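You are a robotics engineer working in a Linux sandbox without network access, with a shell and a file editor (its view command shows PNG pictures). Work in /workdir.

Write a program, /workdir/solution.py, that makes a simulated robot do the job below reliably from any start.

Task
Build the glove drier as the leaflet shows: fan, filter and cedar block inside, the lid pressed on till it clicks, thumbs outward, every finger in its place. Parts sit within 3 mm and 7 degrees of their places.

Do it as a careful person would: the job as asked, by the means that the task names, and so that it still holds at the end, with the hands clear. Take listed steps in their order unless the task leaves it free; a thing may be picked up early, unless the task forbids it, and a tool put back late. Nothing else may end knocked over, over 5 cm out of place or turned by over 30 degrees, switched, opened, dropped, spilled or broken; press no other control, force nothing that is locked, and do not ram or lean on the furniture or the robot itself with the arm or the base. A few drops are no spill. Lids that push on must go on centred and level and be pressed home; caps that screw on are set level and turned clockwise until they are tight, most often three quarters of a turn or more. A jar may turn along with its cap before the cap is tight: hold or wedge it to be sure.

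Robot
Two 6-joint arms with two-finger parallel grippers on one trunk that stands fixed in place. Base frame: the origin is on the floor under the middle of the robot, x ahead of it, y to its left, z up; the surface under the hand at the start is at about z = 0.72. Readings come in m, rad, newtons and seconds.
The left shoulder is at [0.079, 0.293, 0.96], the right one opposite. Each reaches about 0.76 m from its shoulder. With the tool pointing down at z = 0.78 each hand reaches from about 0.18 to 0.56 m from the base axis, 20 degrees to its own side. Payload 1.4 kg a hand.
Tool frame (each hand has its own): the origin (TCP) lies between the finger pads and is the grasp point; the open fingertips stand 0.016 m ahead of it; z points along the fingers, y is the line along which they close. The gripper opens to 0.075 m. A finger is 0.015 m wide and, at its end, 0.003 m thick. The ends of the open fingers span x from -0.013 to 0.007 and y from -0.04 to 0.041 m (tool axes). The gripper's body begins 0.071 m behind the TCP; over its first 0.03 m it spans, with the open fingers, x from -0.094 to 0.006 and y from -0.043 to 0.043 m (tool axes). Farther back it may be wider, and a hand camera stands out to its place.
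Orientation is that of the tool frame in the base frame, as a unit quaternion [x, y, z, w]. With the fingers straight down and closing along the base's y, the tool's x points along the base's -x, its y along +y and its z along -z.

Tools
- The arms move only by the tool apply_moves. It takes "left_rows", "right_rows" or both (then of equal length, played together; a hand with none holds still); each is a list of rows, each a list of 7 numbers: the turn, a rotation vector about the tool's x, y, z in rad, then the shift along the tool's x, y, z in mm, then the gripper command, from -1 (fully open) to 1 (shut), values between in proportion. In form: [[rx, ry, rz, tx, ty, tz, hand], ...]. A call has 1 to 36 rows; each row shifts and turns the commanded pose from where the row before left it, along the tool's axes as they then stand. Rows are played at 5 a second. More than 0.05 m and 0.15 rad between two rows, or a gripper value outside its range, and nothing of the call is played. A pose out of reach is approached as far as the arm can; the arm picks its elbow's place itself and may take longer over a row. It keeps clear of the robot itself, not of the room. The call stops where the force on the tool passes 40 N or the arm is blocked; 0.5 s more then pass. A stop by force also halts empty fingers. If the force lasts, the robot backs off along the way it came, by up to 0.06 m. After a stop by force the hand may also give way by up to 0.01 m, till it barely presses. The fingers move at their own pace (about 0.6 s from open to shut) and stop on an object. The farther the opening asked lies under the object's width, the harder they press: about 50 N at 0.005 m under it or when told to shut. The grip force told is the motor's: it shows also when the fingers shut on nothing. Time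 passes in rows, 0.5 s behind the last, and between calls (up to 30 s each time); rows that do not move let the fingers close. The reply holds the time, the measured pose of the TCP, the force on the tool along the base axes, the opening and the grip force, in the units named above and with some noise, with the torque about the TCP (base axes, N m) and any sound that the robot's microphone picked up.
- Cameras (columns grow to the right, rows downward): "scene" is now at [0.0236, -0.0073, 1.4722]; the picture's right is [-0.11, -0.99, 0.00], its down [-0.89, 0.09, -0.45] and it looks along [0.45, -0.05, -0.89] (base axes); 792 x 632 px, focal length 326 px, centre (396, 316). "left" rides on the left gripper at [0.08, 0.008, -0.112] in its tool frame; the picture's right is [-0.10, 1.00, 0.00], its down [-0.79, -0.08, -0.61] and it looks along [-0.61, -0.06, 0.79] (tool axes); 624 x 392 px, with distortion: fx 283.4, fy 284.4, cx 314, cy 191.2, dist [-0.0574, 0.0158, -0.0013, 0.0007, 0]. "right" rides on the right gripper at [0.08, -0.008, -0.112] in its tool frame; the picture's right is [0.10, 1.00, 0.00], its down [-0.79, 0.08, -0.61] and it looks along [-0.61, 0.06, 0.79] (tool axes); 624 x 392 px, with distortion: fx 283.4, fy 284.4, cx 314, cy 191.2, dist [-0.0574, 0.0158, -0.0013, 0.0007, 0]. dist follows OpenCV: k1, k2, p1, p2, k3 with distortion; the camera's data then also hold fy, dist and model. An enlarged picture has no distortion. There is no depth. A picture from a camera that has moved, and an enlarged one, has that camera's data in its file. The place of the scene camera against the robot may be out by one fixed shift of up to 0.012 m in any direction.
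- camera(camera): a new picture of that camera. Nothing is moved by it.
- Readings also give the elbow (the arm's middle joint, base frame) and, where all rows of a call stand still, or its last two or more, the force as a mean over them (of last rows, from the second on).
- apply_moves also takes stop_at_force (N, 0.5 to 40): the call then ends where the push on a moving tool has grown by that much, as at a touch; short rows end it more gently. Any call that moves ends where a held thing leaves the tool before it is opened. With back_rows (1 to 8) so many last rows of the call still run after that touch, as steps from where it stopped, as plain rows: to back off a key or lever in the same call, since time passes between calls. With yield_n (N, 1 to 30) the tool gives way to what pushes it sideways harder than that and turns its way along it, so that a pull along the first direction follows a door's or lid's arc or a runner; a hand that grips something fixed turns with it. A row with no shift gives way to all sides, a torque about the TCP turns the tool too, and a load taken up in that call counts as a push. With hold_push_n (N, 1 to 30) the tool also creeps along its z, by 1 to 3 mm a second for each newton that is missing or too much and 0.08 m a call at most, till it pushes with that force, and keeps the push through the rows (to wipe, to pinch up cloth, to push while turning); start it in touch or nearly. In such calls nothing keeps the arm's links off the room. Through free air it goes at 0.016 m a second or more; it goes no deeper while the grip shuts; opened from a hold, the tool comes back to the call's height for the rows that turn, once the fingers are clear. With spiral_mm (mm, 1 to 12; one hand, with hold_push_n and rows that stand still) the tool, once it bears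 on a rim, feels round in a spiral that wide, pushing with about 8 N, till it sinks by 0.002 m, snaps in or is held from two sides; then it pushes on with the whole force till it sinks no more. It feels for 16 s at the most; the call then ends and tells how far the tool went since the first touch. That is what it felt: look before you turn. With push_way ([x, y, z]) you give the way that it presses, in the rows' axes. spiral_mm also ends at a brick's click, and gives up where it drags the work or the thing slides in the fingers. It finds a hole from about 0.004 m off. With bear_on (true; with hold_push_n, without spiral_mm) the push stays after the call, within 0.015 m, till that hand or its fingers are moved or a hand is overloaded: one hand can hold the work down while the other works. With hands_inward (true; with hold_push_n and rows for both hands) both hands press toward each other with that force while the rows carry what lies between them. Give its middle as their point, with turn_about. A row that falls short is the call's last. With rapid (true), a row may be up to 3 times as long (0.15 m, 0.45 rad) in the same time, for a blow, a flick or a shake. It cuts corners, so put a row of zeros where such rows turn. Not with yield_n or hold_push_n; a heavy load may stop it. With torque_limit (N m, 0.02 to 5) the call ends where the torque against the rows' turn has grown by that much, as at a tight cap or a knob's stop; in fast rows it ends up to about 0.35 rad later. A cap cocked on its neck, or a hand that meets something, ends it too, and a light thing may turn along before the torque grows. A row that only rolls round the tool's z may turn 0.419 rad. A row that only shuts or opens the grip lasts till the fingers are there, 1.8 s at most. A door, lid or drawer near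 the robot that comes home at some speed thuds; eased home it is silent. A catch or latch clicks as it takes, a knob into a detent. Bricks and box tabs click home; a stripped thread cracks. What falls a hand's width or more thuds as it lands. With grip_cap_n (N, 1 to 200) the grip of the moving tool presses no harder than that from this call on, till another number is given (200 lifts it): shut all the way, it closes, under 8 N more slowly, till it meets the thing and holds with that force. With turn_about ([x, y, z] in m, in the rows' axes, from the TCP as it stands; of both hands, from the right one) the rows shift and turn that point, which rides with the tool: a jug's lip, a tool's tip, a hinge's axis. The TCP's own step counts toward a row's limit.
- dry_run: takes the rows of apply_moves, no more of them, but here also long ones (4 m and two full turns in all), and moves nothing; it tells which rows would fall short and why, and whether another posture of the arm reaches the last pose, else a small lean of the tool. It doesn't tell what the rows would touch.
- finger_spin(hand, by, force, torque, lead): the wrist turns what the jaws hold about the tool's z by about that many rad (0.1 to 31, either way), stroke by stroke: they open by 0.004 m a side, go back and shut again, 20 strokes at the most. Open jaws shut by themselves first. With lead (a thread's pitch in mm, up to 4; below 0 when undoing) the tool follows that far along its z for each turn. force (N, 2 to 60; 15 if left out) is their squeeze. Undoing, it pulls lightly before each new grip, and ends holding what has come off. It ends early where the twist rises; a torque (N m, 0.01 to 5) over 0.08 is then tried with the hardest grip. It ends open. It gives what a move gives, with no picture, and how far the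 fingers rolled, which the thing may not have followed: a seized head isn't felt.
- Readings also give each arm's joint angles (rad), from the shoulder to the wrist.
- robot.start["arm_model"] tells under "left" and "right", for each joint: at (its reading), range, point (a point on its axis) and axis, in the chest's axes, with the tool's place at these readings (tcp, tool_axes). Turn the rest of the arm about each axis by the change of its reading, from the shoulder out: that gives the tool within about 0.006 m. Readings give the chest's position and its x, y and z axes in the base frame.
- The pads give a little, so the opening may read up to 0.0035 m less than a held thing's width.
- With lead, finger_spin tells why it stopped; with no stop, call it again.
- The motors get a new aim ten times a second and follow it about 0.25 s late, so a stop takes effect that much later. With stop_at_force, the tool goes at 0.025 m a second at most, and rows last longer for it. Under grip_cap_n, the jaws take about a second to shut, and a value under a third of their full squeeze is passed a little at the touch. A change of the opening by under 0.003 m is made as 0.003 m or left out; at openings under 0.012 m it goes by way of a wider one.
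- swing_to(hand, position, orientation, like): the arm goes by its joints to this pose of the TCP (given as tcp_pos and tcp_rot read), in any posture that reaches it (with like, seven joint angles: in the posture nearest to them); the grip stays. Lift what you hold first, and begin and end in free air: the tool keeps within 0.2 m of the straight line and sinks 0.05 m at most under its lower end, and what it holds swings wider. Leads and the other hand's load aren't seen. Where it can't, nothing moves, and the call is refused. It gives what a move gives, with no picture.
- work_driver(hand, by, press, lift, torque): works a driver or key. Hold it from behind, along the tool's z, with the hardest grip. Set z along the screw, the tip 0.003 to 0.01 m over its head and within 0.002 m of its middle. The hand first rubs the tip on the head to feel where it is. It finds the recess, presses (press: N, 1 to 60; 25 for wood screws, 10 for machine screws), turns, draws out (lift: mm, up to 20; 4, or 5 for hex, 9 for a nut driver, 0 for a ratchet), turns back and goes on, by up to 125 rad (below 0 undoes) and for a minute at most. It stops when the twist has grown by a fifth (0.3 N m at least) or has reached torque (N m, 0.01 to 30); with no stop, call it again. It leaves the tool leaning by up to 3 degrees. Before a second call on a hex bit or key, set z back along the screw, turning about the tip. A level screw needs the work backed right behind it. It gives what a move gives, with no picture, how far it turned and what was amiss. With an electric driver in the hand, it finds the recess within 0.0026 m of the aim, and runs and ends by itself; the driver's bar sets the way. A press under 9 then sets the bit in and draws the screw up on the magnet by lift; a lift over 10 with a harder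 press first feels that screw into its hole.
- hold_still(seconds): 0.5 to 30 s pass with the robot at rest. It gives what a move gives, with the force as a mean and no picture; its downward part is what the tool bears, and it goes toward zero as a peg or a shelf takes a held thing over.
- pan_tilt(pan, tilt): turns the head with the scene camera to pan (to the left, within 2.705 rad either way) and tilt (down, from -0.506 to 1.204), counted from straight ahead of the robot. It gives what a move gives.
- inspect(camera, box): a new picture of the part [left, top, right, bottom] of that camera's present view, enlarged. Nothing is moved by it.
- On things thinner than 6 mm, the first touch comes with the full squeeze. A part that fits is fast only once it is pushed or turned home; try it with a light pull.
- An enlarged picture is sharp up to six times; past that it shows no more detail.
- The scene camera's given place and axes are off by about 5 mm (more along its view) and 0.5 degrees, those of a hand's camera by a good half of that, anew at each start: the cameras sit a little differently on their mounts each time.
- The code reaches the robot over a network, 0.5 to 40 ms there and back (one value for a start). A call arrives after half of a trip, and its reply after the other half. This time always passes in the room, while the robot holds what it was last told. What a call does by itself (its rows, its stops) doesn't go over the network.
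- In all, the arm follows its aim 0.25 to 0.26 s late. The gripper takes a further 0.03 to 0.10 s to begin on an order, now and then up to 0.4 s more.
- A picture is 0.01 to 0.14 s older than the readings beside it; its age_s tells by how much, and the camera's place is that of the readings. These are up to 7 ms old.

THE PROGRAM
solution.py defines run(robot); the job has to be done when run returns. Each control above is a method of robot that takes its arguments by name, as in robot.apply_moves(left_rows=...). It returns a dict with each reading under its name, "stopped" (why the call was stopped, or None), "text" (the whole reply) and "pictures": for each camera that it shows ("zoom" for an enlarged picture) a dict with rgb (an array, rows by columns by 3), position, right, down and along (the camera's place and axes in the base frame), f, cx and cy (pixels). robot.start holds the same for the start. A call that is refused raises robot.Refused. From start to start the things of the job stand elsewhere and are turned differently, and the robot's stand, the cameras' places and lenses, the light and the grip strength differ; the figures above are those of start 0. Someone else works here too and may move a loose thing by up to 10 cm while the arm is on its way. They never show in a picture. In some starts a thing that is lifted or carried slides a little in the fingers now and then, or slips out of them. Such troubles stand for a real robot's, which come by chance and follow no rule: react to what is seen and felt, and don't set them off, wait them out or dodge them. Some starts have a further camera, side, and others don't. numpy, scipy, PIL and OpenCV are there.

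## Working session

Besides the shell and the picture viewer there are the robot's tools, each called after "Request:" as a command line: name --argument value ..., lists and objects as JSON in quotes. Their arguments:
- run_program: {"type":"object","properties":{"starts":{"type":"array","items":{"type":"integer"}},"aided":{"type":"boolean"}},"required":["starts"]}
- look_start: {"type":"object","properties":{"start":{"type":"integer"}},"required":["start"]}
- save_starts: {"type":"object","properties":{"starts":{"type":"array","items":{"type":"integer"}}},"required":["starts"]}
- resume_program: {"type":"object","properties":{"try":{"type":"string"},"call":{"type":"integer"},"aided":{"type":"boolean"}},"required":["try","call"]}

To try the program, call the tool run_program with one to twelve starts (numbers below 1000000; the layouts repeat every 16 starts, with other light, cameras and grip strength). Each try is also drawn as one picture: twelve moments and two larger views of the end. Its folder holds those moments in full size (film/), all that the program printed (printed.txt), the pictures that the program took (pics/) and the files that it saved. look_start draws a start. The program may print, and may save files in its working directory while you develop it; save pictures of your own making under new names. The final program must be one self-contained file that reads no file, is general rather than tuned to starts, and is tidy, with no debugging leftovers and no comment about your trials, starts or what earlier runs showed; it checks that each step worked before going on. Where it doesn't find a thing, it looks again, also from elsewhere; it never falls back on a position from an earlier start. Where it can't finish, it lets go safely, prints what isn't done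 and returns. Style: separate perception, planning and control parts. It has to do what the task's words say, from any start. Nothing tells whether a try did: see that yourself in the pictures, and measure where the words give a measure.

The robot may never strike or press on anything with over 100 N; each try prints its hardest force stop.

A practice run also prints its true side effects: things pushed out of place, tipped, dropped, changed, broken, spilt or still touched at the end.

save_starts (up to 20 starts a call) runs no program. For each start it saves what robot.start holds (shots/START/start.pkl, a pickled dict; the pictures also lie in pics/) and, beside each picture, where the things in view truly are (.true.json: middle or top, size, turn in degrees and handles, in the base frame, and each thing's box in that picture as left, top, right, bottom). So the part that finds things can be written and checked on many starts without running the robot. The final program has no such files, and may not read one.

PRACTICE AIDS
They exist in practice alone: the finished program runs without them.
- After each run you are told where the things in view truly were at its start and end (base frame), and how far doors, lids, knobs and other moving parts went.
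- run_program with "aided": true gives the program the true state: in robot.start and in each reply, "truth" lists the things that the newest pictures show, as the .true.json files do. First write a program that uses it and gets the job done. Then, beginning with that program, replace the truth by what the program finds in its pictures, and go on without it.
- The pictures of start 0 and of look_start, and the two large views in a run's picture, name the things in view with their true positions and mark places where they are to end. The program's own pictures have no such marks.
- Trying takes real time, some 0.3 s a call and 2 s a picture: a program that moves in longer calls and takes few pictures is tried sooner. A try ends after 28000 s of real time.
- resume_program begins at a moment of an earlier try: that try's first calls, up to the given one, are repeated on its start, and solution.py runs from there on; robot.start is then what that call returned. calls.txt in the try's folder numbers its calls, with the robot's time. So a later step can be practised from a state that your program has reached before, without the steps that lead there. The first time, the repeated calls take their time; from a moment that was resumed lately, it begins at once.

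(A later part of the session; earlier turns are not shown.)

```bash
cd /workdir; cat src/c_kinematics.py src/d_fitting.py src/e1_world.py
```

```text
# ======================================================================================
# The arms' kinematics
# ======================================================================================

SIDES = {"left": 1, "right": -1}
JOINT_RANGE = np.array([[-2.58, 2.58], [-1.53, 2.05], [.035, 3.05], [-1.535, 1.535], [.035, 3.1], [-2.059, 2.059]])
UPPER_ARM, FOREARM, WRIST, HAND = .264, (.245, .06), .074, np.array([.044, 0, .1663])
DOWNWARD = np.diag([-1., 1, -1])
JOINT_AXES = np.array([Z, Y, Y, Y, -X, Z])
LINKS = [shift(.06, 0, .96), pose(None, (.02, 0, 0)), pose(rot(-Y * np.pi / 2), (0, 0, UPPER_ARM)),
         pose(rot(-Y * np.pi / 2), (FOREARM[0], 0, FOREARM[1])), pose(rot(X * np.pi / 2), (0, 0, -WRIST)),
         pose(DOWNWARD)]
LINK_MASSES = [(1, (0, 0, .13), 1.2), (2, (.12, 0, .05), .9), (3, (0, 0, -.04), .45), (4, (0, 0, -.02), .4),
               (5, (.005, 0, .07), .6)]


def turns(axis, angles):
    """Poses that turn about one axis by each of the angles."""
    K = np.zeros((4, 4))
    K[:3, :3] = np.cross(np.eye(3), axis)
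    angles = np.asarray(angles)[..., None, None]
    return np.eye(4) + np.sin(angles) * K + (1 - np.cos(angles)) * (K @ K)


def link_frames(q, side):
    """The frames of the six links and of the tool, for joint angles of shape (..., 6)."""
    T, frames = shift(0, .3 * side, 0), []
    for joint, (link, axis) in enumerate(zip(LINKS, JOINT_AXES)):
        T = T @ link @ turns(axis, q[..., joint])
        frames.append(T)
    return frames + [T @ pose(None, HAND)]


def tool_pose(q, side):
    return link_frames(q, side)[-1]


def joint_angles(T, side):
    """The joint angles that put the tool at poses of shape (..., 4, 4); NaN where out of reach."""
    wrist = T[..., :3, 3] - T[..., :3, :3] @ HAND - (.06, .3 * side, .96)
    q1 = np.arctan2(wrist[..., 1], wrist[..., 0])
    R = turns(Z, -q1) @ T
    q5 = np.arccos(np.clip(R[..., 1, 2], -1, 1))
    pitch = np.arctan2(-R[..., 0, 2], -R[..., 2, 2])
    out = np.hypot(wrist[..., 0], wrist[..., 1]) - .02 + WRIST * np.sin(pitch)
    up = wrist[..., 2] + WRIST * np.cos(pitch)
    a, b, d = UPPER_ARM, np.hypot(*FOREARM), np.hypot(out, up)
    with np.errstate(invalid="ignore"):
        q2 = np.arctan2(out, up) - np.arccos((a * a + d * d - b * b) / (2 * a * d))
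        q3 = np.pi - np.arccos((a * a + b * b - d * d) / (2 * a * b)) + np.arctan2(FOREARM[1], FOREARM[0])
    roll = DOWNWARD @ (turns(X, q5 - np.pi / 2) @ turns(Y, -pitch) @ R)[..., :3, :3]
    return np.stack([q1, q2, q3, pitch - q2 - q3 + np.pi, q5, np.arctan2(roll[..., 1, 0], roll[..., 0, 0])], -1)


def joint_room(q):
    """How far, in rad, a posture is from the joints' ends, a stretched elbow and a locked wrist."""
    low, high = JOINT_RANGE[:, 0] + [0, 0, .36, 0, .2, 0], JOINT_RANGE[:, 1] - [0, 0, .1, 0, .2, 0]
    return np.nan_to_num(np.minimum(q - low, high - q).min(-1), nan=-1)


def jacobian(q, side):
    """Shift and turn of the tool, in the base's axes, for each joint."""
    frames = link_frames(q, side)
    axes = np.array([T[:3, :3] @ axis for T, axis in zip(frames, JOINT_AXES)])
    return np.vstack([np.cross(axes, [frames[-1][:3, 3] - T[:3, 3] for T in frames[:6]]).T, axes.T])


def gravity_torques(q, side):
    """Rough torques of the arm's weight about its joints."""
    frames, torques = link_frames(q, side), np.zeros(q.shape)
    for link, centre, mass in LINK_MASSES:
        weight_at = (frames[link] @ np.r_[centre, 1])[..., :3]
        for joint, T in enumerate(frames[:link + 1]):
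            moment = np.cross(weight_at - T[..., :3, 3], -9.81 * mass * Z)
            torques[..., joint] += (moment * (T[..., :3, :3] @ JOINT_AXES[joint])).sum(-1)
    return torques


class Calibration:
    """Where an arm's tool truly is for given joint readings: a Kalman filter fed by the hand's camera.

    The state is in six groups of six: the arm's mount, each joint's offset, sag and backlash, the
    tool's mount, and what is left over near the present posture.
    """

    MOUNT, OFFSET, SAG, BACKLASH, TOOL, REST = (slice(6 * k, 6 * k + 6) for k in range(6))
    SPREAD = np.r_[[12 * MM] * 3, [.012] * 3, [.035] * 6, 0, .002, .002, .012, .012, .012, [.0008] * 6,
                   [1.5 * MM] * 3, [.006] * 3, [.7 * MM] * 3, [.003] * 3]
    PIVOT = shift(.4, 0, .75)

    def __init__(self, side, q):
        self.side, self.q, self.slack = side, q, np.zeros(6)
        self.x, self.P = np.zeros(36), np.diag(self.SPREAD ** 2)
        self.x[self.BACKLASH] = -.0012

    def _mount(self):
        return twisted(self.PIVOT, self.x[self.MOUNT]) @ inv(self.PIVOT)

    def _tool(self):
        return twisted(np.eye(4), self.x[self.TOOL] + self.x[self.REST])

    def _bend(self, q):
        return self.x[self.OFFSET] + self.x[self.SAG] * gravity_torques(q, self.side) + self.x[self.BACKLASH] * self.slack

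    def frames(self, q):
        """The true frames of the links and the tool, for readings of shape (..., 6)."""
        mount = self._mount()
        frames = [mount @ T for T in link_frames(q + self._bend(q), self.side)]
        return frames[:6] + [frames[6] @ self._tool()]

    def pose(self, q):
        return self.frames(q)[-1]

    def readings(self, T):
        """The joint readings at which the tool truly stands at the poses T; NaN where out of reach."""
        true = joint_angles(inv(self._mount()) @ T @ inv(self._tool()), self.side)
        return true - self._bend(true - self.x[self.OFFSET])

    def advance(self, q):
        """The joints have moved on to q."""
        step, self.q = q - self.q, q
        self.slack = np.clip(self.slack + step / .002, -1, 1)
        kept = np.ones(36)
        kept[self.REST] = np.exp(-norm(step) / .5)
        self.x *= kept
        self.P = self.P * np.outer(kept, kept) + np.diag((1 - kept ** 2 + 2e-5 * norm(step)) * self.SPREAD ** 2)

    def _slope(self):
        T = self.pose(self.q)
        to_tool = np.kron(np.eye(2), T[:3, :3].T)
        mount = np.eye(6)
        mount[:3, 3:] = np.cross(np.eye(3), T[:3, 3] - self.PIVOT[:3, 3]).T
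        J = to_tool @ jacobian(self.q + self._bend(self.q), self.side)
        return np.hstack([to_tool @ mount, J, J * gravity_torques(self.q, self.side), J * self.slack, np.eye(6), np.eye(6)])

    def covariance(self):
        """Of the tool's pose, in its own axes."""
        H = self._slope()
        return H @ self.P @ H.T

    def learn(self, T, covariance):
        """Take in the tool's pose as fitted to pictures, starting from this filter's own belief."""
        H, before = self._slope(), self.covariance()
        gain = self.P @ H.T @ np.linalg.inv(before)
        for _ in range(2):
            self.x += gain @ twist(self.pose(self.q), T)
        self.P -= gain @ (before - covariance) @ gain.T
        self.P[self.REST, self.REST] += np.diag(self.SPREAD[self.REST] ** 2) * .1
# ======================================================================================
# Perception: fitting the models to the edges in pictures
# ======================================================================================

class View:
    """A picture without distortion and the frame of the camera that took it."""

    def __init__(self, image, f, centre, frame):
        self.image, self.f, self.centre, self.frame = image, f, np.array(centre, float), frame
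        self.size = np.array(image.shape[1::-1])
        self._blurred = {}

    @staticmethod
    def mount(picture):
        """The camera's pose as the robot reports it."""
        axes = np.array([picture["right"], picture["down"], picture["along"]], float).T
        return pose(Rotation.from_matrix(axes).as_matrix(), picture["position"])

    @classmethod
    def of(cls, picture, frame):
        return cls(picture["rgb"], picture["f"], (picture["cx"] - .5, picture["cy"] - .5), frame)

    def project(self, points):
        local = carry(inv(self.frame.T), points)
        return self.f * local[..., :2] / np.maximum(local[..., 2:], 1e-3) + self.centre

    def rays(self, pixels):
        flat = (np.asarray(pixels, float) - self.centre) / self.f
        return unit(np.concatenate([flat, np.ones(flat.shape[:-1] + (1,))], -1)) @ self.frame.T[:3, :3].T

    def at_height(self, pixels, z):
        ways, origin = self.rays(pixels), self.frame.T[:3, 3]
        return origin + ways * (z - origin[2]) / ways[..., 2:]

    def shows(self, pixels, margin=3):
        return ((pixels > margin) & (pixels < self.size - 1 - margin)).all(-1)

    def box_round(self, points, margin, most_zoom):
        """A part of the picture, of the same proportions, that holds the points."""
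        pixels = np.clip(self.project(points), 0, self.size)
        low, high = pixels.min(0) - margin, pixels.max(0) + margin
        size = np.round(self.size * np.clip(((high - low) / self.size).max(), 1 / most_zoom, 1))
        corner = np.round(np.clip((low + high - size) / 2, 0, self.size - size))
        return [*corner, *(corner + size)]

    def shrunk(self, k):
        w, h = self.size // k
        small = cv2.resize(self.image[:h * k, :w * k], (w, h), interpolation=cv2.INTER_AREA)
        return View(small, self.f / k, (self.centre + .5) / k - .5, self.frame)

    def cropped(self, points, margin):
        pixels = self.project(points)
        low = np.clip(pixels.min(0) - margin, 0, self.size - 8).astype(int)
        high = np.clip(pixels.max(0) + margin, low + 8, self.size).astype(int)
        return View(self.image[low[1]:high[1], low[0]:high[0]], self.f, self.centre - low, self.frame)

    def colours(self, pixels, blur=.8):
        """Colours at an array (rows, columns, 2) of pixels."""
        if blur not in self._blurred:
            self._blurred[blur] = cv2.GaussianBlur(self.image.astype(np.float32), (0, 0), blur)
        return cv2.remap(self._blurred[blur], pixels.astype(np.float32), None, cv2.INTER_LINEAR,
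                         borderMode=cv2.BORDER_REPLICATE)


def shaded(colours, normals):
    """Light comes from above: faces look the darker the less they face up."""
    return colours * (.66 + .34 * np.maximum(normals[:, 2:], -.5))


def cast_rays(origin, ways, scene, own=None, own_solid=None):
    """Distance, expected colour and index of the first body that each ray meets."""
    distance, colour, which = np.full(len(ways), np.inf), np.full((len(ways), 3), 170.), np.full(len(ways), -1)
    for index, body in enumerate(scene):
        T, shape = body.T, body.shape
        to_middle = carry(T, shape.centre) - origin
        near = np.flatnonzero(to_middle @ to_middle - np.maximum(ways @ to_middle, 0) ** 2 < shape.reach ** 2)
        if len(near):
            skip = np.full(len(near), -1) if own is None else np.where(own[near] == index, own_solid[near], -1)
            t, solid, normal = shape.cast((origin - T[:3, 3]) @ T[:3, :3], ways[near] @ T[:3, :3], skip)
            first = t < distance[near]
            distance[near[first]], which[near[first]] = t[first], index
            colour[near[first]] = shaded(shape.colours[solid[first]], normal[first] @ T[:3, :3].T)
    return distance, colour, which


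class Outline:
    """The edge points of some bodies that a view should show, with the change of colour across each."""

    def __init__(self, view, bodies, scene, most=260):
        self.view, self.bodies = view, bodies
        scene = list(bodies) + [b for b in scene if b not in bodies]
        origin = view.frame.T[:3, 3]
        parts = [self._edges_of(index, body, origin, 2 * most) for index, body in enumerate(bodies)]
        own, solid, local, world, outward, inner, outer, rim = (np.concatenate(c) for c in zip(*parts))
        aim = world + outward * np.where(rim, .3 * MM, 0)[:, None] - origin
        distance, behind, _ = cast_rays(origin, unit(aim), scene, own, solid)
        change = np.where(rim[:, None], behind, outer) - inner
        keep = np.flatnonzero((distance > norm(aim) - 1.6 * MM) & (norm(change) > 18))
        keep = np.concatenate([self._thinned(keep[own[keep] == index], most) for index in range(len(bodies))])
        self.own, self.local = own[keep], local[keep]
        self.trust = np.where(rim & (distance < norm(aim) + 2 * MM), .25, 1.)[keep]   # shadows blur contact lines
        self.change, self.contrast = unit(change[keep]), norm(change[keep])
        world, outward = world[keep], outward[keep]
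        self.normal = unit(view.project(world + outward * .1 * MM) - view.project(world))
        along = unit(view.project(world + np.cross(unit(world - origin), outward) * .1 * MM) - view.project(world))
        self.normal = unit(self.normal - along * (self.normal * along).sum(1)[:, None])
        self.pixels_per_m = view.f / norm(world - origin)

    @staticmethod
    def _thinned(indices, most):
        return indices if len(indices) <= most else indices[np.linspace(0, len(indices) - 1, most).astype(int)]

    def _edges_of(self, index, body, origin, most):
        shape, T = body.shape, body.T
        R = T[:3, :3]
        to_eye = unit((origin - T[:3, 3]) @ R - shape.edge_points)
        facing = np.einsum("nkc,nc->nk", shape.edge_normals, to_eye) * np.where(shape.edge_bare, 1, 0)
        seen = facing > 1e-6
        sharp = (shape.edge_normals[:, 0] * shape.edge_normals[:, 1]).sum(1) < .8
        plain = shape.edge_radius < 1.6 * MM
        rim = seen[:, 0] != seen[:, 1]
        use = np.flatnonzero(rim | (seen.all(1) & sharp & plain & (facing.min(1) > .12)))
        use = use[self.view.shows(self.view.project(carry(T, shape.edge_points[use])))]
        use = self._thinned(use, 2 * most)
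        rim, front = rim[use], facing[use].argmax(1)
        near, far = shape.edge_normals[use, front], shape.edge_normals[use, 1 - front]
        outward = unit(np.cross(shape.edge_ways[use], to_eye[use]))
        outward *= np.sign((outward * (far - near * (near * far).sum(1)[:, None])).sum(1) + 1e-12)[:, None]
        buried = ~shape.edge_bare[use].all(1)
        bulge = np.where(buried[:, None], near, np.where(rim[:, None], outward, unit(near + far)))
        local = shape.edge_points[use] + bulge * shape.edge_radius[use, None]
        colour = shape.colours[shape.edge_solid[use]]
        return (np.full(len(use), index), shape.edge_solid[use], local, carry(T, local), outward @ R.T,
                shaded(colour, near @ R.T), shaded(colour, far @ R.T), rim)

    def __len__(self):
        return len(self.own)

    def world(self):
        points = np.empty_like(self.local)
        for index, body in enumerate(self.bodies):
            points[self.own == index] = carry(body.T, self.local[self.own == index])
        return points

    def response(self, pixels, span, blur):
        """Strength of the expected colour step at whole-pixel offsets along each normal."""
        offsets = np.arange(-span - 1, span + 2)[None, :, None] * self.normal[:, None]
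        along = self.normal[:, None, ::-1] * [1, -1]
        colours = sum(self.view.colours(pixels[:, None] + offsets + along * k, blur) for k in (-1.3, 0, 1.3)) / 3
        level = np.einsum("nkc,nc->nk", colours, self.change)
        return (level[:, 2:] - level[:, :-2]) * (.9 + blur) / self.contrast[:, None]

    def match(self, spread):
        """For each point, where along its normal the likeliest edge lies, and how clear it is."""
        pixels = self.view.project(self.world())
        span = int(np.ceil(2.2 * spread)) + 2
        strength = self.response(pixels, span, .8)
        before, here, after = strength[:, :-2], strength[:, 1:-1], strength[:, 2:]
        peak = (here >= before) & (here > after) & (here * self.contrast[:, None] > 7) & (here > .1)
        offset = np.arange(1 - span, span) + .5 * (before - after) / np.minimum(before - 2 * here + after, -1e-6)
        merit = np.where(peak, np.minimum(here, .7) * np.exp(-.5 * (offset / spread) ** 2), 0)
        rows, best = np.arange(len(self)), merit.argmax(1)
        found = (merit[rows, best] > 0) & self.view.shows(pixels)
        offset = np.where(found, offset[rows, best], 0)
        clarity = np.where(found, np.minimum(here[rows, best] * self.contrast / 30, 1) * self.trust, 0)
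        return (pixels * self.normal).sum(1) + offset, offset, clarity

    def agreement(self, within=1.5):
        """For each body: the share of its points that have an edge close by, and their number."""
        if not len(self):
            return [(0., 0)] * len(self.bodies)
        _, offset, clarity = self.match(within)
        good = (clarity > 0) & (np.abs(offset) < within)
        weight = np.minimum(self.contrast, 70) * self.trust
        mine = [self.own == index for index in range(len(self.bodies))]
        return [(float((good * weight)[m].sum() / max(weight[m].sum(), 1)), int(m.sum())) for m in mine]

    def scores(self, pixels, blur):
        """How well each of many placements (trials, points, 2) of the points lies on edges."""
        step = self.normal * max(blur, 1)
        across = self.view.colours(pixels + step, blur) - self.view.colours(pixels - step, blur)
        strength = np.einsum("tnc,nc->tn", across, self.change) / np.minimum(self.contrast, 110)
        return (np.clip(strength, -.1, .55) * self.view.shows(pixels)).mean(1)


class Prior:
    """Says that a frame is free to be fitted, and how far it may be from where it is now believed to be.

    `place` and `angle` are standard deviations, as one number or one for each of the given `axes`
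    (default: the world's), about the point `pivot` of the frame.
    """

    def __init__(self, frame, place, angle, axes=None, pivot=None):
        self.frame = frame
        pivot = (np.zeros(3) if frame.shape is None else frame.shape.centre) if pivot is None else pivot
        self.handle = pose(frame.T[:3, :3].T @ (np.eye(3) if axes is None else axes), pivot)
        self.mean = frame.local @ self.handle
        self.sigma = np.maximum(np.r_[np.broadcast_to(place, 3), np.broadcast_to(angle, 3)], 1e-6)
        self.information = np.diag(self.sigma ** -2)

    @classmethod
    def from_covariance(cls, frame, covariance):
        """For a covariance in the frame's own axes, about its origin."""
        prior = cls(frame, *np.sqrt(np.diag(covariance)).reshape(2, 3), frame.T[:3, :3], np.zeros(3))
        prior.information = np.linalg.inv(covariance)
        return prior

    def offset(self):
        return twist(self.mean, self.frame.local @ self.handle)

    def step(self, x):
        self.frame.local = rigid(twisted(self.frame.local @ self.handle, x) @ inv(self.handle))


def edge_jacobian(outline, world, priors):
    """How each edge point moves along its normal, in pixels, as the free frames move."""
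    camera = outline.view.frame.T
    local = carry(inv(camera), world)
    pull = np.c_[outline.normal, -(outline.normal * local[:, :2]).sum(1) / local[:, 2]]
    pull = (pull * outline.view.f / local[:, 2:]) @ camera[:3, :3].T
    J = np.zeros((len(world), 6 * len(priors)))
    for k, prior in enumerate(priors):
        sign = np.array([float(body.hangs_from(prior.frame)) for body in outline.bodies])[outline.own]
        sign = sign - outline.view.frame.hangs_from(prior.frame)
        if sign.any():
            T = prior.frame.T @ prior.handle
            J[:, 6 * k:6 * k + 3] = pull @ T[:3, :3] * sign[:, None]
            J[:, 6 * k + 3:6 * k + 6] = np.cross(world - T[:3, 3], pull) @ T[:3, :3] * sign[:, None]
    return J


def fit(sights, priors, spreads=(6, 3.5, 2, 1.3), most=260):
    """Move the free frames till the models' edges lie on those of the pictures.

    Each sight is (view, bodies to trace, bodies that may hide or back them). Returns the
    covariance of the result, in the priors' coordinates.
    """
    count = 6 * len(priors)
    H = np.eye(count)
    for level, spread in enumerate(spreads):
        if level % 2 == 0 or level == len(spreads) - 1:
            outlines = [o for o in (Outline(*sight, most) for sight in sights) if len(o)]
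        for _ in range(2):
            matches = [outline.match(spread) for outline in outlines]
            for _ in range(2):
                H, g = np.zeros((count, count)), np.zeros(count)
                for k, prior in enumerate(priors):
                    H[6 * k:6 * k + 6, 6 * k:6 * k + 6] = prior.information
                    g[6 * k:6 * k + 6] = -prior.information @ prior.offset()
                for outline, (goal, _, clarity) in zip(outlines, matches):
                    world = outline.world()
                    miss = goal - (outline.view.project(world) * outline.normal).sum(1)
                    crowd = np.maximum(np.bincount(outline.own)[outline.own] / 40, 1)
                    variance = (.35 + .12 * spread) ** 2 + (.1 * MM * outline.pixels_per_m) ** 2
                    weight = clarity / (1 + (miss / (.6 * spread)) ** 2) ** 2 / crowd / variance
                    J = edge_jacobian(outline, world, priors)
                    H += J.T @ (J * weight[:, None])
                    g += J.T @ (miss * weight)
                x = np.linalg.solve(H, g)
                for k, prior in enumerate(priors):
                    prior.step(x[6 * k:6 * k + 6])
    return np.linalg.inv(H)


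def search(sights, prior, trials, blur=2.):
    """Try many offsets (rows of six, in the prior's coordinates) of one frame and keep the best."""
    score, points = np.zeros(len(trials)), 0
    T = prior.frame.T @ prior.handle
    turns = Rotation.from_rotvec(trials[:, 3:]).as_matrix()
    for view, bodies, scene in sights:
        outline = Outline(view, bodies, scene, max(300 // len(bodies), 40))
        if not len(outline):
            continue
        local = carry(inv(T), outline.world())
        points += len(outline)
        for first in range(0, len(trials), 1000):
            some = slice(first, first + 1000)
            if view.frame.hangs_from(prior.frame):
                tried = (local - trials[some, None, :3]) @ turns[some]
            else:
                tried = local @ turns[some].transpose(0, 2, 1) + trials[some, None, :3]
            score[some] += outline.scores(view.project(carry(T, tried)), blur) * len(outline)
    score = score / max(points, 1) - .002 * ((trials / prior.sigma) ** 2).sum(1)
    prior.step(trials[score.argmax()])
    return score.max()


def grid(*ranges):
    """All combinations of six offsets, each given as 0 or as (reach, step)."""
    axes = [np.arange(-round(r[0] / r[1]), round(r[0] / r[1]) + 1) * r[1] if r else [0.] for r in ranges]
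    return np.stack(np.meshgrid(*axes), -1).reshape(-1, 6)
# ======================================================================================
# Perception: what is known of the table, and looks with a hand's camera
# ======================================================================================

class World:
    """Everything on and round the table, in the robot's base frame."""

    def __init__(self):
        self.mat = Frame(shift(.45, 0, .729), None, mat_shape(), "mat")
        self.table = Frame(None, self.mat, block((-272, 600), 596, (-40, -9), WOOD), "table")
        self.fixtures = [Frame(None, None, block((-300, 150), 407, (820, 893)), "the robot's plate")]
        self.fixtures += [Frame(None, self.mat, block((-700, 700), (side * 600, side * 700), (-700, 900), GREY), "wall")
                          for side in (1, -1)]
        self.parts = []

    def bodies(self):
        return [self.mat, self.table] + self.fixtures + self.parts

    def ground(self, point):
        """The height of the mat or the table under a point."""
        local = carry(inv(self.mat.T), point)[:2]
        on_mat = ((local > self.mat.shape.low[:2]) & (local < self.mat.shape.high[:2])).all()
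        return self.mat.T[2, 3] - (0 if on_mat else MAT_THICKNESS)

    def lies_flat(self, part):
        up = part.T[2, :3]
        height = carry(part.T, part.shape.corners)[:, 2].min() - self.ground(part.middle)
        return abs(height) < 1.5 * MM and part.kind.off_rest(up) < 1.5 * DEG

    def loose_prior(self, part, place=3 * MM, angle=4 * DEG):
        if self.lies_flat(part):
            return Prior(part, (place, place, .4 * MM), (.4 * DEG, .4 * DEG, angle))
        return Prior(part, place, angle)


def corners_of(*bodies):
    return np.vstack([carry(body.T, body.shape.corners) for body in bodies])


def locate_eye(arm, views):
    """Fit the camera's place on the gripper to views of the fingers, each given with their opening."""
    sights = []
    for view, width in views:
        fingers = [Frame(shift(0, side * width / 2, 0), arm.tool, shape) for side, shape in zip((1, -1), FINGERS)]
        sights.append((view, fingers, fingers + [arm.body]))
    prior = Prior(arm.eye, 3 * MM, .004, arm.tool.T[:3, :3])
    search(sights, prior, grid((7 * MM, .7 * MM), (7 * MM, .7 * MM), (6 * MM, 1.5 * MM), 0, 0, 0), 1.5)
    fit(sights, [prior], (5, 3, 2, 1.5))


def look(world, arm, focus=None, priors=()):
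    """Fit the tool's pose, and the frames of the priors, to what the hand's camera shows.

    With `focus` points, an enlarged picture of them is used too. Returns for each body the
    share of its outline that was found and the number of points tried.
    """
    wide = arm.picture()
    scene, traced = world.bodies() + arm.hand(), [world.mat] + world.parts
    sights = [(wide, traced, scene)]
    if focus is not None:
        sights.append((arm.picture(focus), traced, scene))
    spins = {prior.frame: prior.frame.local for prior in priors if prior.frame in world.parts}
    tool = Prior.from_covariance(arm.tool, arm.model.covariance())
    doubt = tool.sigma[3:].max() + tool.sigma[:3].max() / .25
    if doubt > .02:
        reach = min(2.5 * doubt, .16)
        search([(wide, [body for body in traced if body is not arm.held], scene)],
               Prior(arm.tool, .01, doubt, arm.eye.T[:3, :3], arm.eye.local[:3, 3]),
               grid(0, 0, 0, (reach, .012), (reach, .012), (reach * .7, .03)), 3.)
        fit(sights[:1], [tool], (6, 6, 5), 100)
    fit(sights[:1], [tool, *priors], (5, 3), 100)
    covariance = fit(sights, [tool, *priors], (5, 3, 2, 1.3), 160)
    for part, before in spins.items():
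        part.keep_spin(before)
    found = np.array([Outline(*sight, 160).agreement(1.3 * np.sqrt(sight[0].f / wide.f)) for sight in sights])
    counts = found[..., 1].sum(0)
    shares = found.prod(-1).sum(0) / np.maximum(counts, 1)
    if shares @ counts > .5 * counts.sum():
        arm.model.learn(arm.tool.T, covariance[:6, :6])
    arm.tool.T = arm.model.pose(arm.q)
    return dict(zip(traced, zip(shares, counts)))
```

```bash
cd /workdir; cat src/f_planning.py src/g_control.py
```

```text
# ======================================================================================
# Planning: grasps, regrasps and paths
# ======================================================================================

def hand_points():
    """Points over the fingers and the gripper's body, which finger each rides on, and the berth each needs."""
    points, rides = [GRIPPER.skin(15 * MM)], [0]
    for side, finger in zip((1, -1), FINGERS):
        fine, coarse = finger.skin(3 * MM), finger.skin(8 * MM)
        points.append(np.r_[fine[fine[:, 2] > -15 * MM], coarse[coarse[:, 2] <= -15 * MM]])
        rides.append(side)
    rides, points = np.repeat(rides, [len(p) for p in points]), np.vstack(points)
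    return points, rides, .5 * MM + .055 * (15 * MM - points[:, 2])


HAND_POINTS, HAND_RIDES, HAND_BERTH = hand_points()
LIMB_BALLS = [(1, np.linspace((0, 0, .16), (0, 0, UPPER_ARM), 3), .06),
              (2, np.linspace((0, 0, .03), (FOREARM[0], 0, FOREARM[1]), 7), .055),
              (3, np.linspace((0, 0, 0), (0, 0, -WRIST), 3), .05)]


class Obstacles:
    """Bodies to keep clear of, as a flat list of solids."""

    def __init__(self, bodies):
        self.planes, corners = [], []
        for body in bodies:
            T = body.T
            for solid in body.shape.bulk:
                self.planes.append(solid.planes @ inv(T))
                corners.append(carry(T, solid.corners))
        self.low, self.high = np.array([c.min(0) for c in corners]), np.array([c.max(0) for c in corners])

    def gaps(self, points, berth, enough):
        """The room that points of shape (poses, n, 3) have beyond their berth, for each pose, up to `enough`."""
        berth = np.broadcast_to(berth, points.shape[:2]).ravel()
        flat, gaps = points.reshape(-1, 3), np.full(len(berth), enough)
        low, high = flat - (berth + enough)[:, None], flat + (berth + enough)[:, None]
        for k in np.flatnonzero(((self.low < high.max(0)) & (self.high > low.min(0))).all(1)):
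            near = np.flatnonzero(low[:, 2] < self.high[k, 2])
            near = near[((low[near] < self.high[k]) & (high[near] > self.low[k])).all(1)]
            depth = (flat[near] @ self.planes[k][:, :3].T + self.planes[k][:, 3]).max(1)
            gaps[near] = np.minimum(gaps[near], depth - berth[near])
        return gaps.reshape(points.shape[:2]).min(1)

    def arm_gaps(self, arm, q, opening, enough, load=None):
        """The room left round an arm, and the points of its `load` in the tool's axes, at postures (n, 6)."""
        def placed(T, points):
            return points @ T[:, :3, :3].transpose(0, 2, 1) + T[:, None, :3, 3]

        frames = arm.model.frames(q)
        sets = [(frames[link], balls, radius) for link, balls, radius in LIMB_BALLS]
        sets.append((frames[6], HAND_POINTS + np.outer(HAND_RIDES, Y) * opening / 2, HAND_BERTH))
        if load is not None:
            sets.append((frames[6], load, 0.))
        return np.min([self.gaps(placed(T, points), berth, enough) for T, points, berth in sets], 0)


def backed_off(tool, way, distance):
    """Tool poses moved back along the fingers (way 0) or straight up (way 1)."""
    T = tool.copy()
    T[..., :3, 3] += (Z if way else -tool[..., :3, 2]) * distance
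    return T


class Visit:
    """How an arm holds a part at one place, and how it comes and goes there with open fingers."""

    STAND_OFF = 45 * MM

    def __init__(self, arm, symmetry, grasp, opening, way):
        self.arm, self.symmetry, self.grasp, self.opening, self.way = arm, symmetry, grasp, opening, way


class Station:
    """A pose at which a part is taken up or set down, with a cost for each arm, symmetry and grasp.

    The costs start from the postures alone; `examine` adds what the obstacles have to say.
    """

    def __init__(self, kind, T, arms, obstacles, rise, push=0., toll=0.):
        self.kind, self.T, self.arms, self.obstacles, self.rise = kind, T, arms, obstacles, rise
        self.tools = (T @ kind.symmetries)[:, None] @ np.array([grasp.T for grasp in kind.grasps])
        self.itself = Obstacles([Frame(T, None, kind.shape)])
        self.visits = {}
        lean = np.arccos(np.clip(-self.tools[..., 2, 2], -1, 1))
        lever = norm((self.tools[..., :3, 3] - self.tools[..., :3, :3] @ (.044, 0, .22) - T[:3, 3])[..., :2])
        cost = (lean / (50 * DEG)) ** 2 + (lever / .1) ** 2 * push / 28 + toll
        cost = cost + np.array([grasp.cost for grasp in kind.grasps]) / 2
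        self.costs = np.array([cost + self._posture_costs(arm) for arm in arms])
        self.best = self.costs.min(1)

    def _posture_costs(self, arm):
        room = np.minimum(*(joint_room(arm.model.readings(backed_off(self.tools, 1, h))) for h in (0, self.rise)))
        return np.where(room > .05, 2 * (np.maximum(.3 - room, 0) / .25) ** 2, np.inf)

    def examine(self, a, g):
        """The visit for this arm and grasp; None if looking at it has changed its cost."""
        s = self.costs[a, :, g].argmin()
        if (a, s, g) in self.visits:
            return self.visits[a, s, g]
        arm, grasp, tool = self.arms[a], self.kind.grasps[g], self.tools[s, g]
        ample, least = 6 * MM, np.inf
        lifted = arm.model.readings(np.array([backed_off(tool, 1, self.rise * k) for k in (0, .5, 1)]))
        spare = self.obstacles.arm_gaps(arm, lifted, grasp.width, ample).min()
        for way, play in itertools.product((0, 1), (9 * MM, 5 * MM, 2.5 * MM)) if spare > 0 else ():
            handicap, opening = .15 * way + (9 * MM - play) * 60, min(grasp.width + 2 * play, OPEN)
            if handicap >= least:
                continue
            q = arm.model.readings(np.array([backed_off(tool, way, Visit.STAND_OFF * k) for k in (0, .2, .45, .7, 1)]))
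            if joint_room(q).min() > .03 and self.itself.arm_gaps(arm, q, opening, ample).min() > -1 * MM:
                gap = min(spare, self.obstacles.arm_gaps(arm, q, opening, ample).min())
                if gap > 0 and handicap + 2 * (1 - gap / ample) ** 2 < least:
                    least = handicap + 2 * (1 - gap / ample) ** 2
                    self.visits[a, s, g] = Visit(arm, self.kind.symmetries[s], grasp, opening, way)
        self.costs[a, s, g] += least
        self.best[a, g] = self.costs[a, :, g].min()
        return None


REGRASP_TOLL = 3.


def cheapest_route(start, goal, between, stopovers):
    """The cost and the first leg (visit at the start, next station, visit there) of the best way to the goal."""
    stations = [start, goal] + between
    while True:
        best = np.array([station.best.ravel() for station in stations])
        out, home = (best[0] + best[2:]).min(1), (best[2:] + best[1]).min(1)
        if stopovers == 0:
            route = [0, 1]
        elif stopovers == 1:
            route = [0, 2 + (out + home).argmin(), 1]
        else:
            first, last = np.argsort(out)[:40], np.argsort(home)[:40]
            total = out[first, None] + (best[2 + first, None] + best[2 + last]).min(2) + home[last]
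            i, j = np.unravel_index(total.argmin(), total.shape)
            route = [0, 2 + first[i], 2 + last[j], 1]
        cost, visits = REGRASP_TOLL * stopovers, []
        for i, j in zip(route, route[1:]):
            k = (best[i] + best[j]).argmin()
            cost += best[i, k] + best[j, k]
            if cost == np.inf:
                return cost, None
            visits += [stations[n].examine(*np.unravel_index(k, start.best.shape)) for n in (i, j)]
        if all(visits):
            return cost, (visits[0], stations[route[1]], visits[1])


def free_spots(world, part, count=5):
    """Places on the mat, well apart, with the most room round them."""
    spots = carry(world.mat.T, grid((.16, .02), (.38, .02), 0, 0, 0, 0)[:, :3] + (-.06, 0, 0))
    spots = spots[np.abs(carry(inv(world.mat.T), spots)[:, 0] + .06) < .17 - part.shape.reach]
    things = [body for body in world.bodies() if body not in (part, world.mat, world.table)]
    room = Obstacles(things).gaps(spots[:, None] + np.outer([8, 50, 150], Z) * MM, 0., .12)
    fittings = np.vstack([s.corners for s in world.mat.shape.solids[2:]])
    room = np.minimum(room, norm(spots[:, None] - carry(world.mat.T, fittings)).min(1) + 15 * MM)
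    room -= np.abs(spots[:, 0] - .33) * .1
    chosen = []
    while len(chosen) < count and room.max() > min(part.shape.reach, 30 * MM):
        chosen.append(spots[room.argmax()])
        room[norm(spots - chosen[-1]) < .09] = 0
    return chosen


def stopover_stations(world, part, arms, obstacles):
    """Poses on the mat at which a part may be set down to be taken up another way."""
    kind, stations = part.kind, []
    for spot, up in itertools.product(free_spots(world, part), kind.ups):
        upright = up[2] == 1
        for yaw in np.arange(0, 2 * np.pi / (len(kind.symmetries) if upright else 1), 30 * DEG):
            T = kind.resting(up, yaw, spot)
            above = moved(T, 3 * MM * Z)
            skin = carry(above, kind.shape.skin(5 * MM))
            if obstacles.gaps(skin[None], np.minimum(8 * MM, skin[:, 2] - spot[2] - MM), MM)[0] > 0:
                stations.append(Station(kind, T, arms, obstacles, 20 * MM, toll=0 if upright else 1))
    return stations


def plan_transfer(world, arms, part, seat):
    """The cost of getting a part into its seat, and the first leg of that: see `cheapest_route`."""
    kind = part.kind
    obstacles = Obstacles([body for body in world.bodies() if body is not part])
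    start = Station(kind, part.T, arms, obstacles, 25 * MM)
    goal = Station(kind, seat.T, arms, obstacles, kind.sinks + 15 * MM, kind.push)
    cost, leg = cheapest_route(start, goal, [], 0)
    if cost > REGRASP_TOLL + 3 and start.best.min() < np.inf:
        between = stopover_stations(world, part, arms, obstacles)
        for stopovers in (1, 2) if between else ():
            if cost > REGRASP_TOLL * stopovers + 3 * (stopovers + 1) ** 2 - 9:
                cost, leg = min((cost, leg), cheapest_route(start, goal, between, stopovers), key=lambda r: r[0])
    return cost, leg and (leg[0], None if leg[1] is goal else leg[1].T, leg[2])


def nudged(arm, q, by):
    """A posture near q that moves the tool by about that much, keeping its attitude as far as it can."""
    goal, weight = moved(tool_pose(q, arm.side), by), np.r_[1, 1, 1, .08, .08, .08]
    for _ in range(8):
        T = tool_pose(q, arm.side)
        miss = np.r_[goal[:3, 3] - T[:3, 3], rotvec(goal[:3, :3] @ T[:3, :3].T)] * weight
        J = jacobian(q, arm.side) * weight[:, None]
        q = q + np.linalg.solve(J.T @ J + .002 * np.eye(6), J.T @ miss)
        q = np.clip(q, JOINT_RANGE[:, 0] + [.1, .1, .6, .1, .3, .1], JOINT_RANGE[:, 1] - [.1, .1, .2, .1, .3, .1])
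    return q


def timed(arm, corners, speed=1.):
    """One posture for each row along a chain of postures, with a soft start and stop."""
    dense = np.vstack([np.linspace(a, b, 12, endpoint=False) for a, b in zip(corners, corners[1:])] + [corners[-1]])
    tools = tool_pose(dense, arm.side)
    swing = norm(np.diff(tools[:, :3, :3], axis=0).reshape(-1, 9)) / np.sqrt(2)
    effort = np.max([np.abs(np.diff(dense, axis=0)).max(1) / .11, norm(np.diff(tools[:, :3, 3], axis=0)) / .035,
                     swing / .11], 0)
    clock = np.r_[0, np.cumsum(effort / speed + 1e-9)]
    ticks = np.linspace(0, clock[-1], int(clock[-1]) + 2)
    rows = np.array([np.interp(ticks, clock, joint) for joint in dense.T]).T
    rows = np.vstack([rows[:1], rows, rows[-1:], rows[-1:]])
    return (rows[:-2] + rows[1:-1] + rows[2:]) / 3


def plan_path(arm, goal, obstacles, opening, load=None):
    """Postures, one for each row, that take the arm to the goal posture well clear of everything."""
    start, ample = arm.q, 22 * MM
    ends = arm.model.pose(np.array([start, goal]))[:, :3, 3]
    end_gaps = obstacles.arm_gaps(arm, np.array([start, goal]), opening, ample, load)

    def chains():
        yield [start, goal]
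        for rise, inward in itertools.product((.0, .03, .06, .1, .15, .2), (0, .07)):
            top = max(ends[:, 2].min() + rise, min(ends[:, 2].max(), ends[:, 2].min() + .08) + rise / 2)
            yield [start] + [nudged(arm, q, (-inward * (p[0] > .3), 0, max(top - p[2], rise / 3)))
                             for q, p in zip((start, goal), ends)] + [goal]
        random = np.random.default_rng(0)
        for _ in range(60):
            yield [start] + [nudged(arm, q, random.normal((0, 0, .08), .06))
                             for q in (start, (start + goal) / 2, goal)] + [goal]

    least, best = np.inf, None
    for tries, chain in enumerate(chains()):
        path = timed(arm, chain)
        dense = np.linspace(np.vstack([start, path[:-1]]), path, 2, endpoint=False, axis=1).reshape(-1, 6)
        away = norm(arm.model.pose(dense)[:, None, :3, 3] - ends)
        wanted = np.minimum((end_gaps - 2 * MM + .25 * away).min(1), ample)
        gaps = obstacles.arm_gaps(arm, dense, opening, ample, load)
        lack = (wanted - gaps).max() if (gaps > np.minimum(wanted, 2 * MM)).all() else np.inf
        if lack < least:
            least, best = lack, path
        if least < (1 if tries < 13 else 8) * MM:
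            break
    if best is None:
        raise Trouble(f"no clear way for the {arm.name} arm")
    return best
# ======================================================================================
# Control: an arm with soft joints
# ======================================================================================

class Arm:
    """One arm: its readings, its commanded posture and the frames that ride on its tool.

    Each joint is a spring toward the commanded angle and comes to rest short of it by its friction,
    so the command is kept ahead by that much, and by what it takes to exert a wanted force.
    """

    STIFFNESS = np.array([78, 78, 82, 11, 11, 11.])
    FRICTION = np.array([6, 5, 9, 10.5, 9, 10]) * 1e-3
    FRICTION_PER_NM = np.array([0, 2.6, 1, 5, 5, 0]) * 1e-3
    SHOULDER = 1

    def __init__(self, robot, name):
        self.robot, self.name, self.side = robot, name, SIDES[name]
        self.q = self._posture(robot.start)
        self.aim, self.bias, self.roughness = self.q, np.zeros(6), np.ones(6)
        self.model = Calibration(self.side, self.q)
        self.tool = Frame()
        self.eye = Frame(inv(tool_pose(self.q, self.side)) @ View.mount(robot.start["pictures"][name]), self.tool)
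        self.fingers = [Frame(None, self.tool, shape, "finger") for shape in FINGERS]
        self.body = Frame(None, self.tool, GRIPPER, "gripper")
        self.opening, self.held = OPEN, None
        self._take(robot.start)

    @property
    def rest(self):
        """A posture beside the trunk that leaves the whole table in the scene camera's view."""
        return np.array([.45 * self.side, -.15, 1.8, 1.48, np.pi / 2, .1 * self.side])

    def hand(self):
        return self.fingers + [self.body]

    def load(self):
        """Points over what the hand holds, in the tool's axes."""
        return self.held and carry(self.held.local, self.held.shape.skin(7 * MM))

    def _as_told(self, q):
        """Joint angles in this program's sense from the robot's, or the other way round."""
        return q * [-1, 1, 1, 1, -1, -1] + [0, 0, 0, 0, np.pi, 0] if self.side > 0 else q

    def _posture(self, reply):
        """The joint angles, sharpened by the finer reading of the tool's pose."""
        q = self._as_told(np.delete(np.array(reply[self.name + "_joint angles"], float), 2))
        T, R = tool_pose(q, self.side), Rotation.from_quat(reply[self.name + "_tcp_rot"]).as_matrix()
        miss = np.r_[reply[self.name + "_tcp_pos"] - T[:3, 3], rotvec(R @ T[:3, :3].T)]
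        weight = np.r_[[6.] * 3, [.6] * 3]
        J = jacobian(q, self.side) * weight[:, None]
        return q + np.linalg.solve(J.T @ J + np.eye(6), J.T @ (miss * weight))

    def _take(self, reply):
        self.reply, self.q, self.width = reply, self._posture(reply), reply[self.name + "_width"]
        self.model.advance(self.q)
        self.tool.T = self.model.pose(self.q)
        for side, finger in zip((1, -1), self.fingers):
            finger.local = shift(0, side * self.width / 2, 0)

    def play(self, aims, **options):
        """Command the postures, one a row."""
        rows, grip = [], float(1 - 2 * self.opening / OPEN)
        poses = tool_pose(np.vstack([self.aim, aims]), self.side)
        for A, B in zip(poses, poses[1:]):
            step = twist(A, B)
            parts = int(max(norm(step[:3]) / .048, norm(step[3:]) / .145)) + 1
            between = [blend(A, B, k / parts) for k in range(parts + 1)]
            for step in map(twist, between, between[1:]):
                rows.append([*map(float, step[3:]), *map(float, step[:3] / MM), grip])
        for first in range(0, len(rows), 36):
            self._take(self.robot.apply_moves(**{self.name + "_rows": rows[first:first + 36]}, **options))
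            if self.reply["stopped"]:
                self.aim = self.q
                raise Trouble(f"the {self.name} arm was stopped: {self.reply['stopped']}")
        self.aim = aims[-1]

    def take_up_command(self):
        """Command the present posture outright, so that the command is known again."""
        T = tool_pose(self.q, self.side)
        self.aim = self.q
        self._take(self.robot.swing_to(hand=self.name, position=T[:3, 3].tolist(),
                                       orientation=Rotation.from_matrix(T[:3, :3]).as_quat().tolist(),
                                       like=np.insert(self._as_told(self.q), 2, 0).tolist()))

    def _reachable(self, aim):
        return np.clip(aim, JOINT_RANGE[:, 0] + [0, 0, .3, 0, .1, 0] + .005, JOINT_RANGE[:, 1] - .005)

    def friction(self, q, torques=0.):
        """How far each joint's command has to lead it, while it exerts these torques."""
        load = np.abs(torques - gravity_torques(q, self.side))
        return self.roughness * (self.FRICTION + self.FRICTION_PER_NM * load)

    @property
    def lead(self):
        return self.aim - self.q - self.bias

    def follow(self, path, free=True):
        """Go along postures, one a row, leading each joint by its friction in the way that it turns."""
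        steps = np.diff(np.vstack([self.q, path]), axis=0)
        lead, aims, before = self.lead, [], self.q
        for q, step, coming, friction in zip(path, steps, np.vstack([steps[1:], np.zeros(6)]), self.friction(path)):
            lead = np.clip(lead + 14 * step, -friction, friction)
            aims.append(self._reachable(q + self.bias + lead + coming * [0, 0, 0, .4, .4, .4]))
        for q in path[:-2]:
            self.model.advance(q)
        self.play(np.array(aims + aims[-1:]))
        way = np.sign(steps[-3:].sum(0))
        slid = ((self.q - before) * way > .01) & (lead * way > .95 * friction) & free
        surprise = np.where(slid, np.clip(self.lead - way * friction, -.01, .01), 0)
        self.bias = self.bias + .15 * surprise
        self.roughness = np.clip(self.roughness + .08 * surprise * way / friction, .4, 3)

    def nudge(self, step):
        """Turn joints by a little each. The others are left slack; one that is stuck is urged on harder."""
        way = np.sign(step)
        lead = np.maximum(np.abs(step) + .85 * self.friction(self.q), self.lead * way + .002)
        self.play(self._reachable(self.q + self.bias + way * lead)[None])

    def posture_for(self, tool):
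        q = self.model.readings(tool)
        if np.any(joint_room(q) < -.02):
            raise Trouble(f"the {self.name} arm can't reach")
        return q

    def travel(self, q, obstacles):
        """Go to a posture by a way that is clear."""
        self.follow(plan_path(self, q, obstacles, max(self.opening, self.width), self.load()))

    def glide(self, tool, pace=8 * MM, free=True):
        """Move the tool in a straight line, by `pace` a row."""
        step = twist(self.tool.T, tool)
        count = int(max(norm(step[:3]), norm(step[3:]) * .15) / pace) + 2
        shares = np.sin(np.linspace(0, np.pi / 2, count + 1)[1:]) * .5 + np.linspace(0, 1, count + 1)[1:] * .5
        self.follow(self.posture_for(np.array([twisted(self.tool.T, step * share) for share in shares])), free)

    def _motions(self, point):
        """Shift of a point that rides on the tool, and the tool's turn, for each joint."""
        J = jacobian(self.q, self.side)
        J[:3] += np.cross(J[3:].T, self.tool.T[:3, :3] @ point).T
        return J

    def settle(self, tool, point, within, angle, above=0., height=1.5 * MM, tries=8):
        """Stand so that `lower` by `above` brings a point riding on the tool to where that pose would put it.

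        The wrist's joints make the finer steps, so the others are moved only where they have to be.
        """
        for attempt in range(tries + 1):
            J = self._motions(point)
            slant = J[:, self.SHOULDER] / J[2, self.SHOULDER]
            miss = np.r_[carry(tool, point) - carry(self.tool.T, point), rotvec(tool[:3, :3] @ self.tool.T[:3, :3].T)]
            weigh = np.eye(6)
            weigh[:2, 2] = -slant[:2]
            weigh /= np.r_[within, within, height, angle, angle, angle][:, None]
            miss, J = weigh @ (miss + slant * above), weigh @ J
            if max(norm(miss[:2]), *np.abs(miss[2:])) < 1 or attempt == tries:
                return attempt < tries
            stress = np.array([3, 3, 1, 1, 1, 1.])[:, None]
            for joints in ([3, 4, 5], [1, 3, 4, 5], [0, 3, 4, 5], [0, 1, 3, 4, 5], list(range(6))):
                step = np.zeros(6)
                step[joints] = np.linalg.lstsq(J[:, joints] * stress, miss * stress[:, 0], rcond=1e-3)[0]
                if np.abs(miss - J @ step).max() < .85:
                    break
            self.nudge(step * (np.abs(J * step).max(0) > .45))

    def lower(self, by, rows=3):
        """Sink by the shoulder joint alone, so that the way is exact however unevenly the joint slides."""
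        step = np.zeros(6)
        step[self.SHOULDER] = -by / jacobian(self.q, self.side)[2, self.SHOULDER]
        start = self.q + self.bias + np.sign(step) * self.friction(self.q)
        self.play(self._reachable(np.linspace(start, start + step, rows + 1)[1:]))

    def bear(self, tool, force, at, moment=np.zeros(3), rows=2):
        """Aim for a pose in contact, and exert a force there at a point of the room."""
        q = self.posture_for(tool)
        torques = jacobian(q, self.side).T @ np.r_[force, moment + np.cross(at - tool[:3, 3], force)]
        way = np.clip((q - self.q) / .002, -1, 1)
        aim = q + self.bias + way * self.friction(q, torques) + torques / self.STIFFNESS
        self.play(np.linspace(self.aim, self._reachable(aim), rows + 1)[1:])

    def set_grip(self, opening, squeeze=200):
        """Open or shut the fingers and wait for them."""
        self.opening = opening
        self.play(np.array([self.aim] * 2), grip_cap_n=squeeze)
        for _ in range(4):
            before = self.width
            if abs(self.width - opening) < 1.5 * MM:
                break
            self.play(np.array([self.aim]))
            if abs(self.width - before) < .3 * MM:
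                break

    def picture(self, points=None):
        """The hand camera's whole view, or an enlarged part of it that holds the points."""
        whole = self.robot.start["pictures"][self.name]
        view = View.of(whole, self.eye)
        box = [0, 0, *view.size] if points is None else view.box_round(points, 14, 5)
        return View.of(self.robot.inspect(camera=self.name, box=[int(v) for v in box])["pictures"]["zoom"], self.eye)
```

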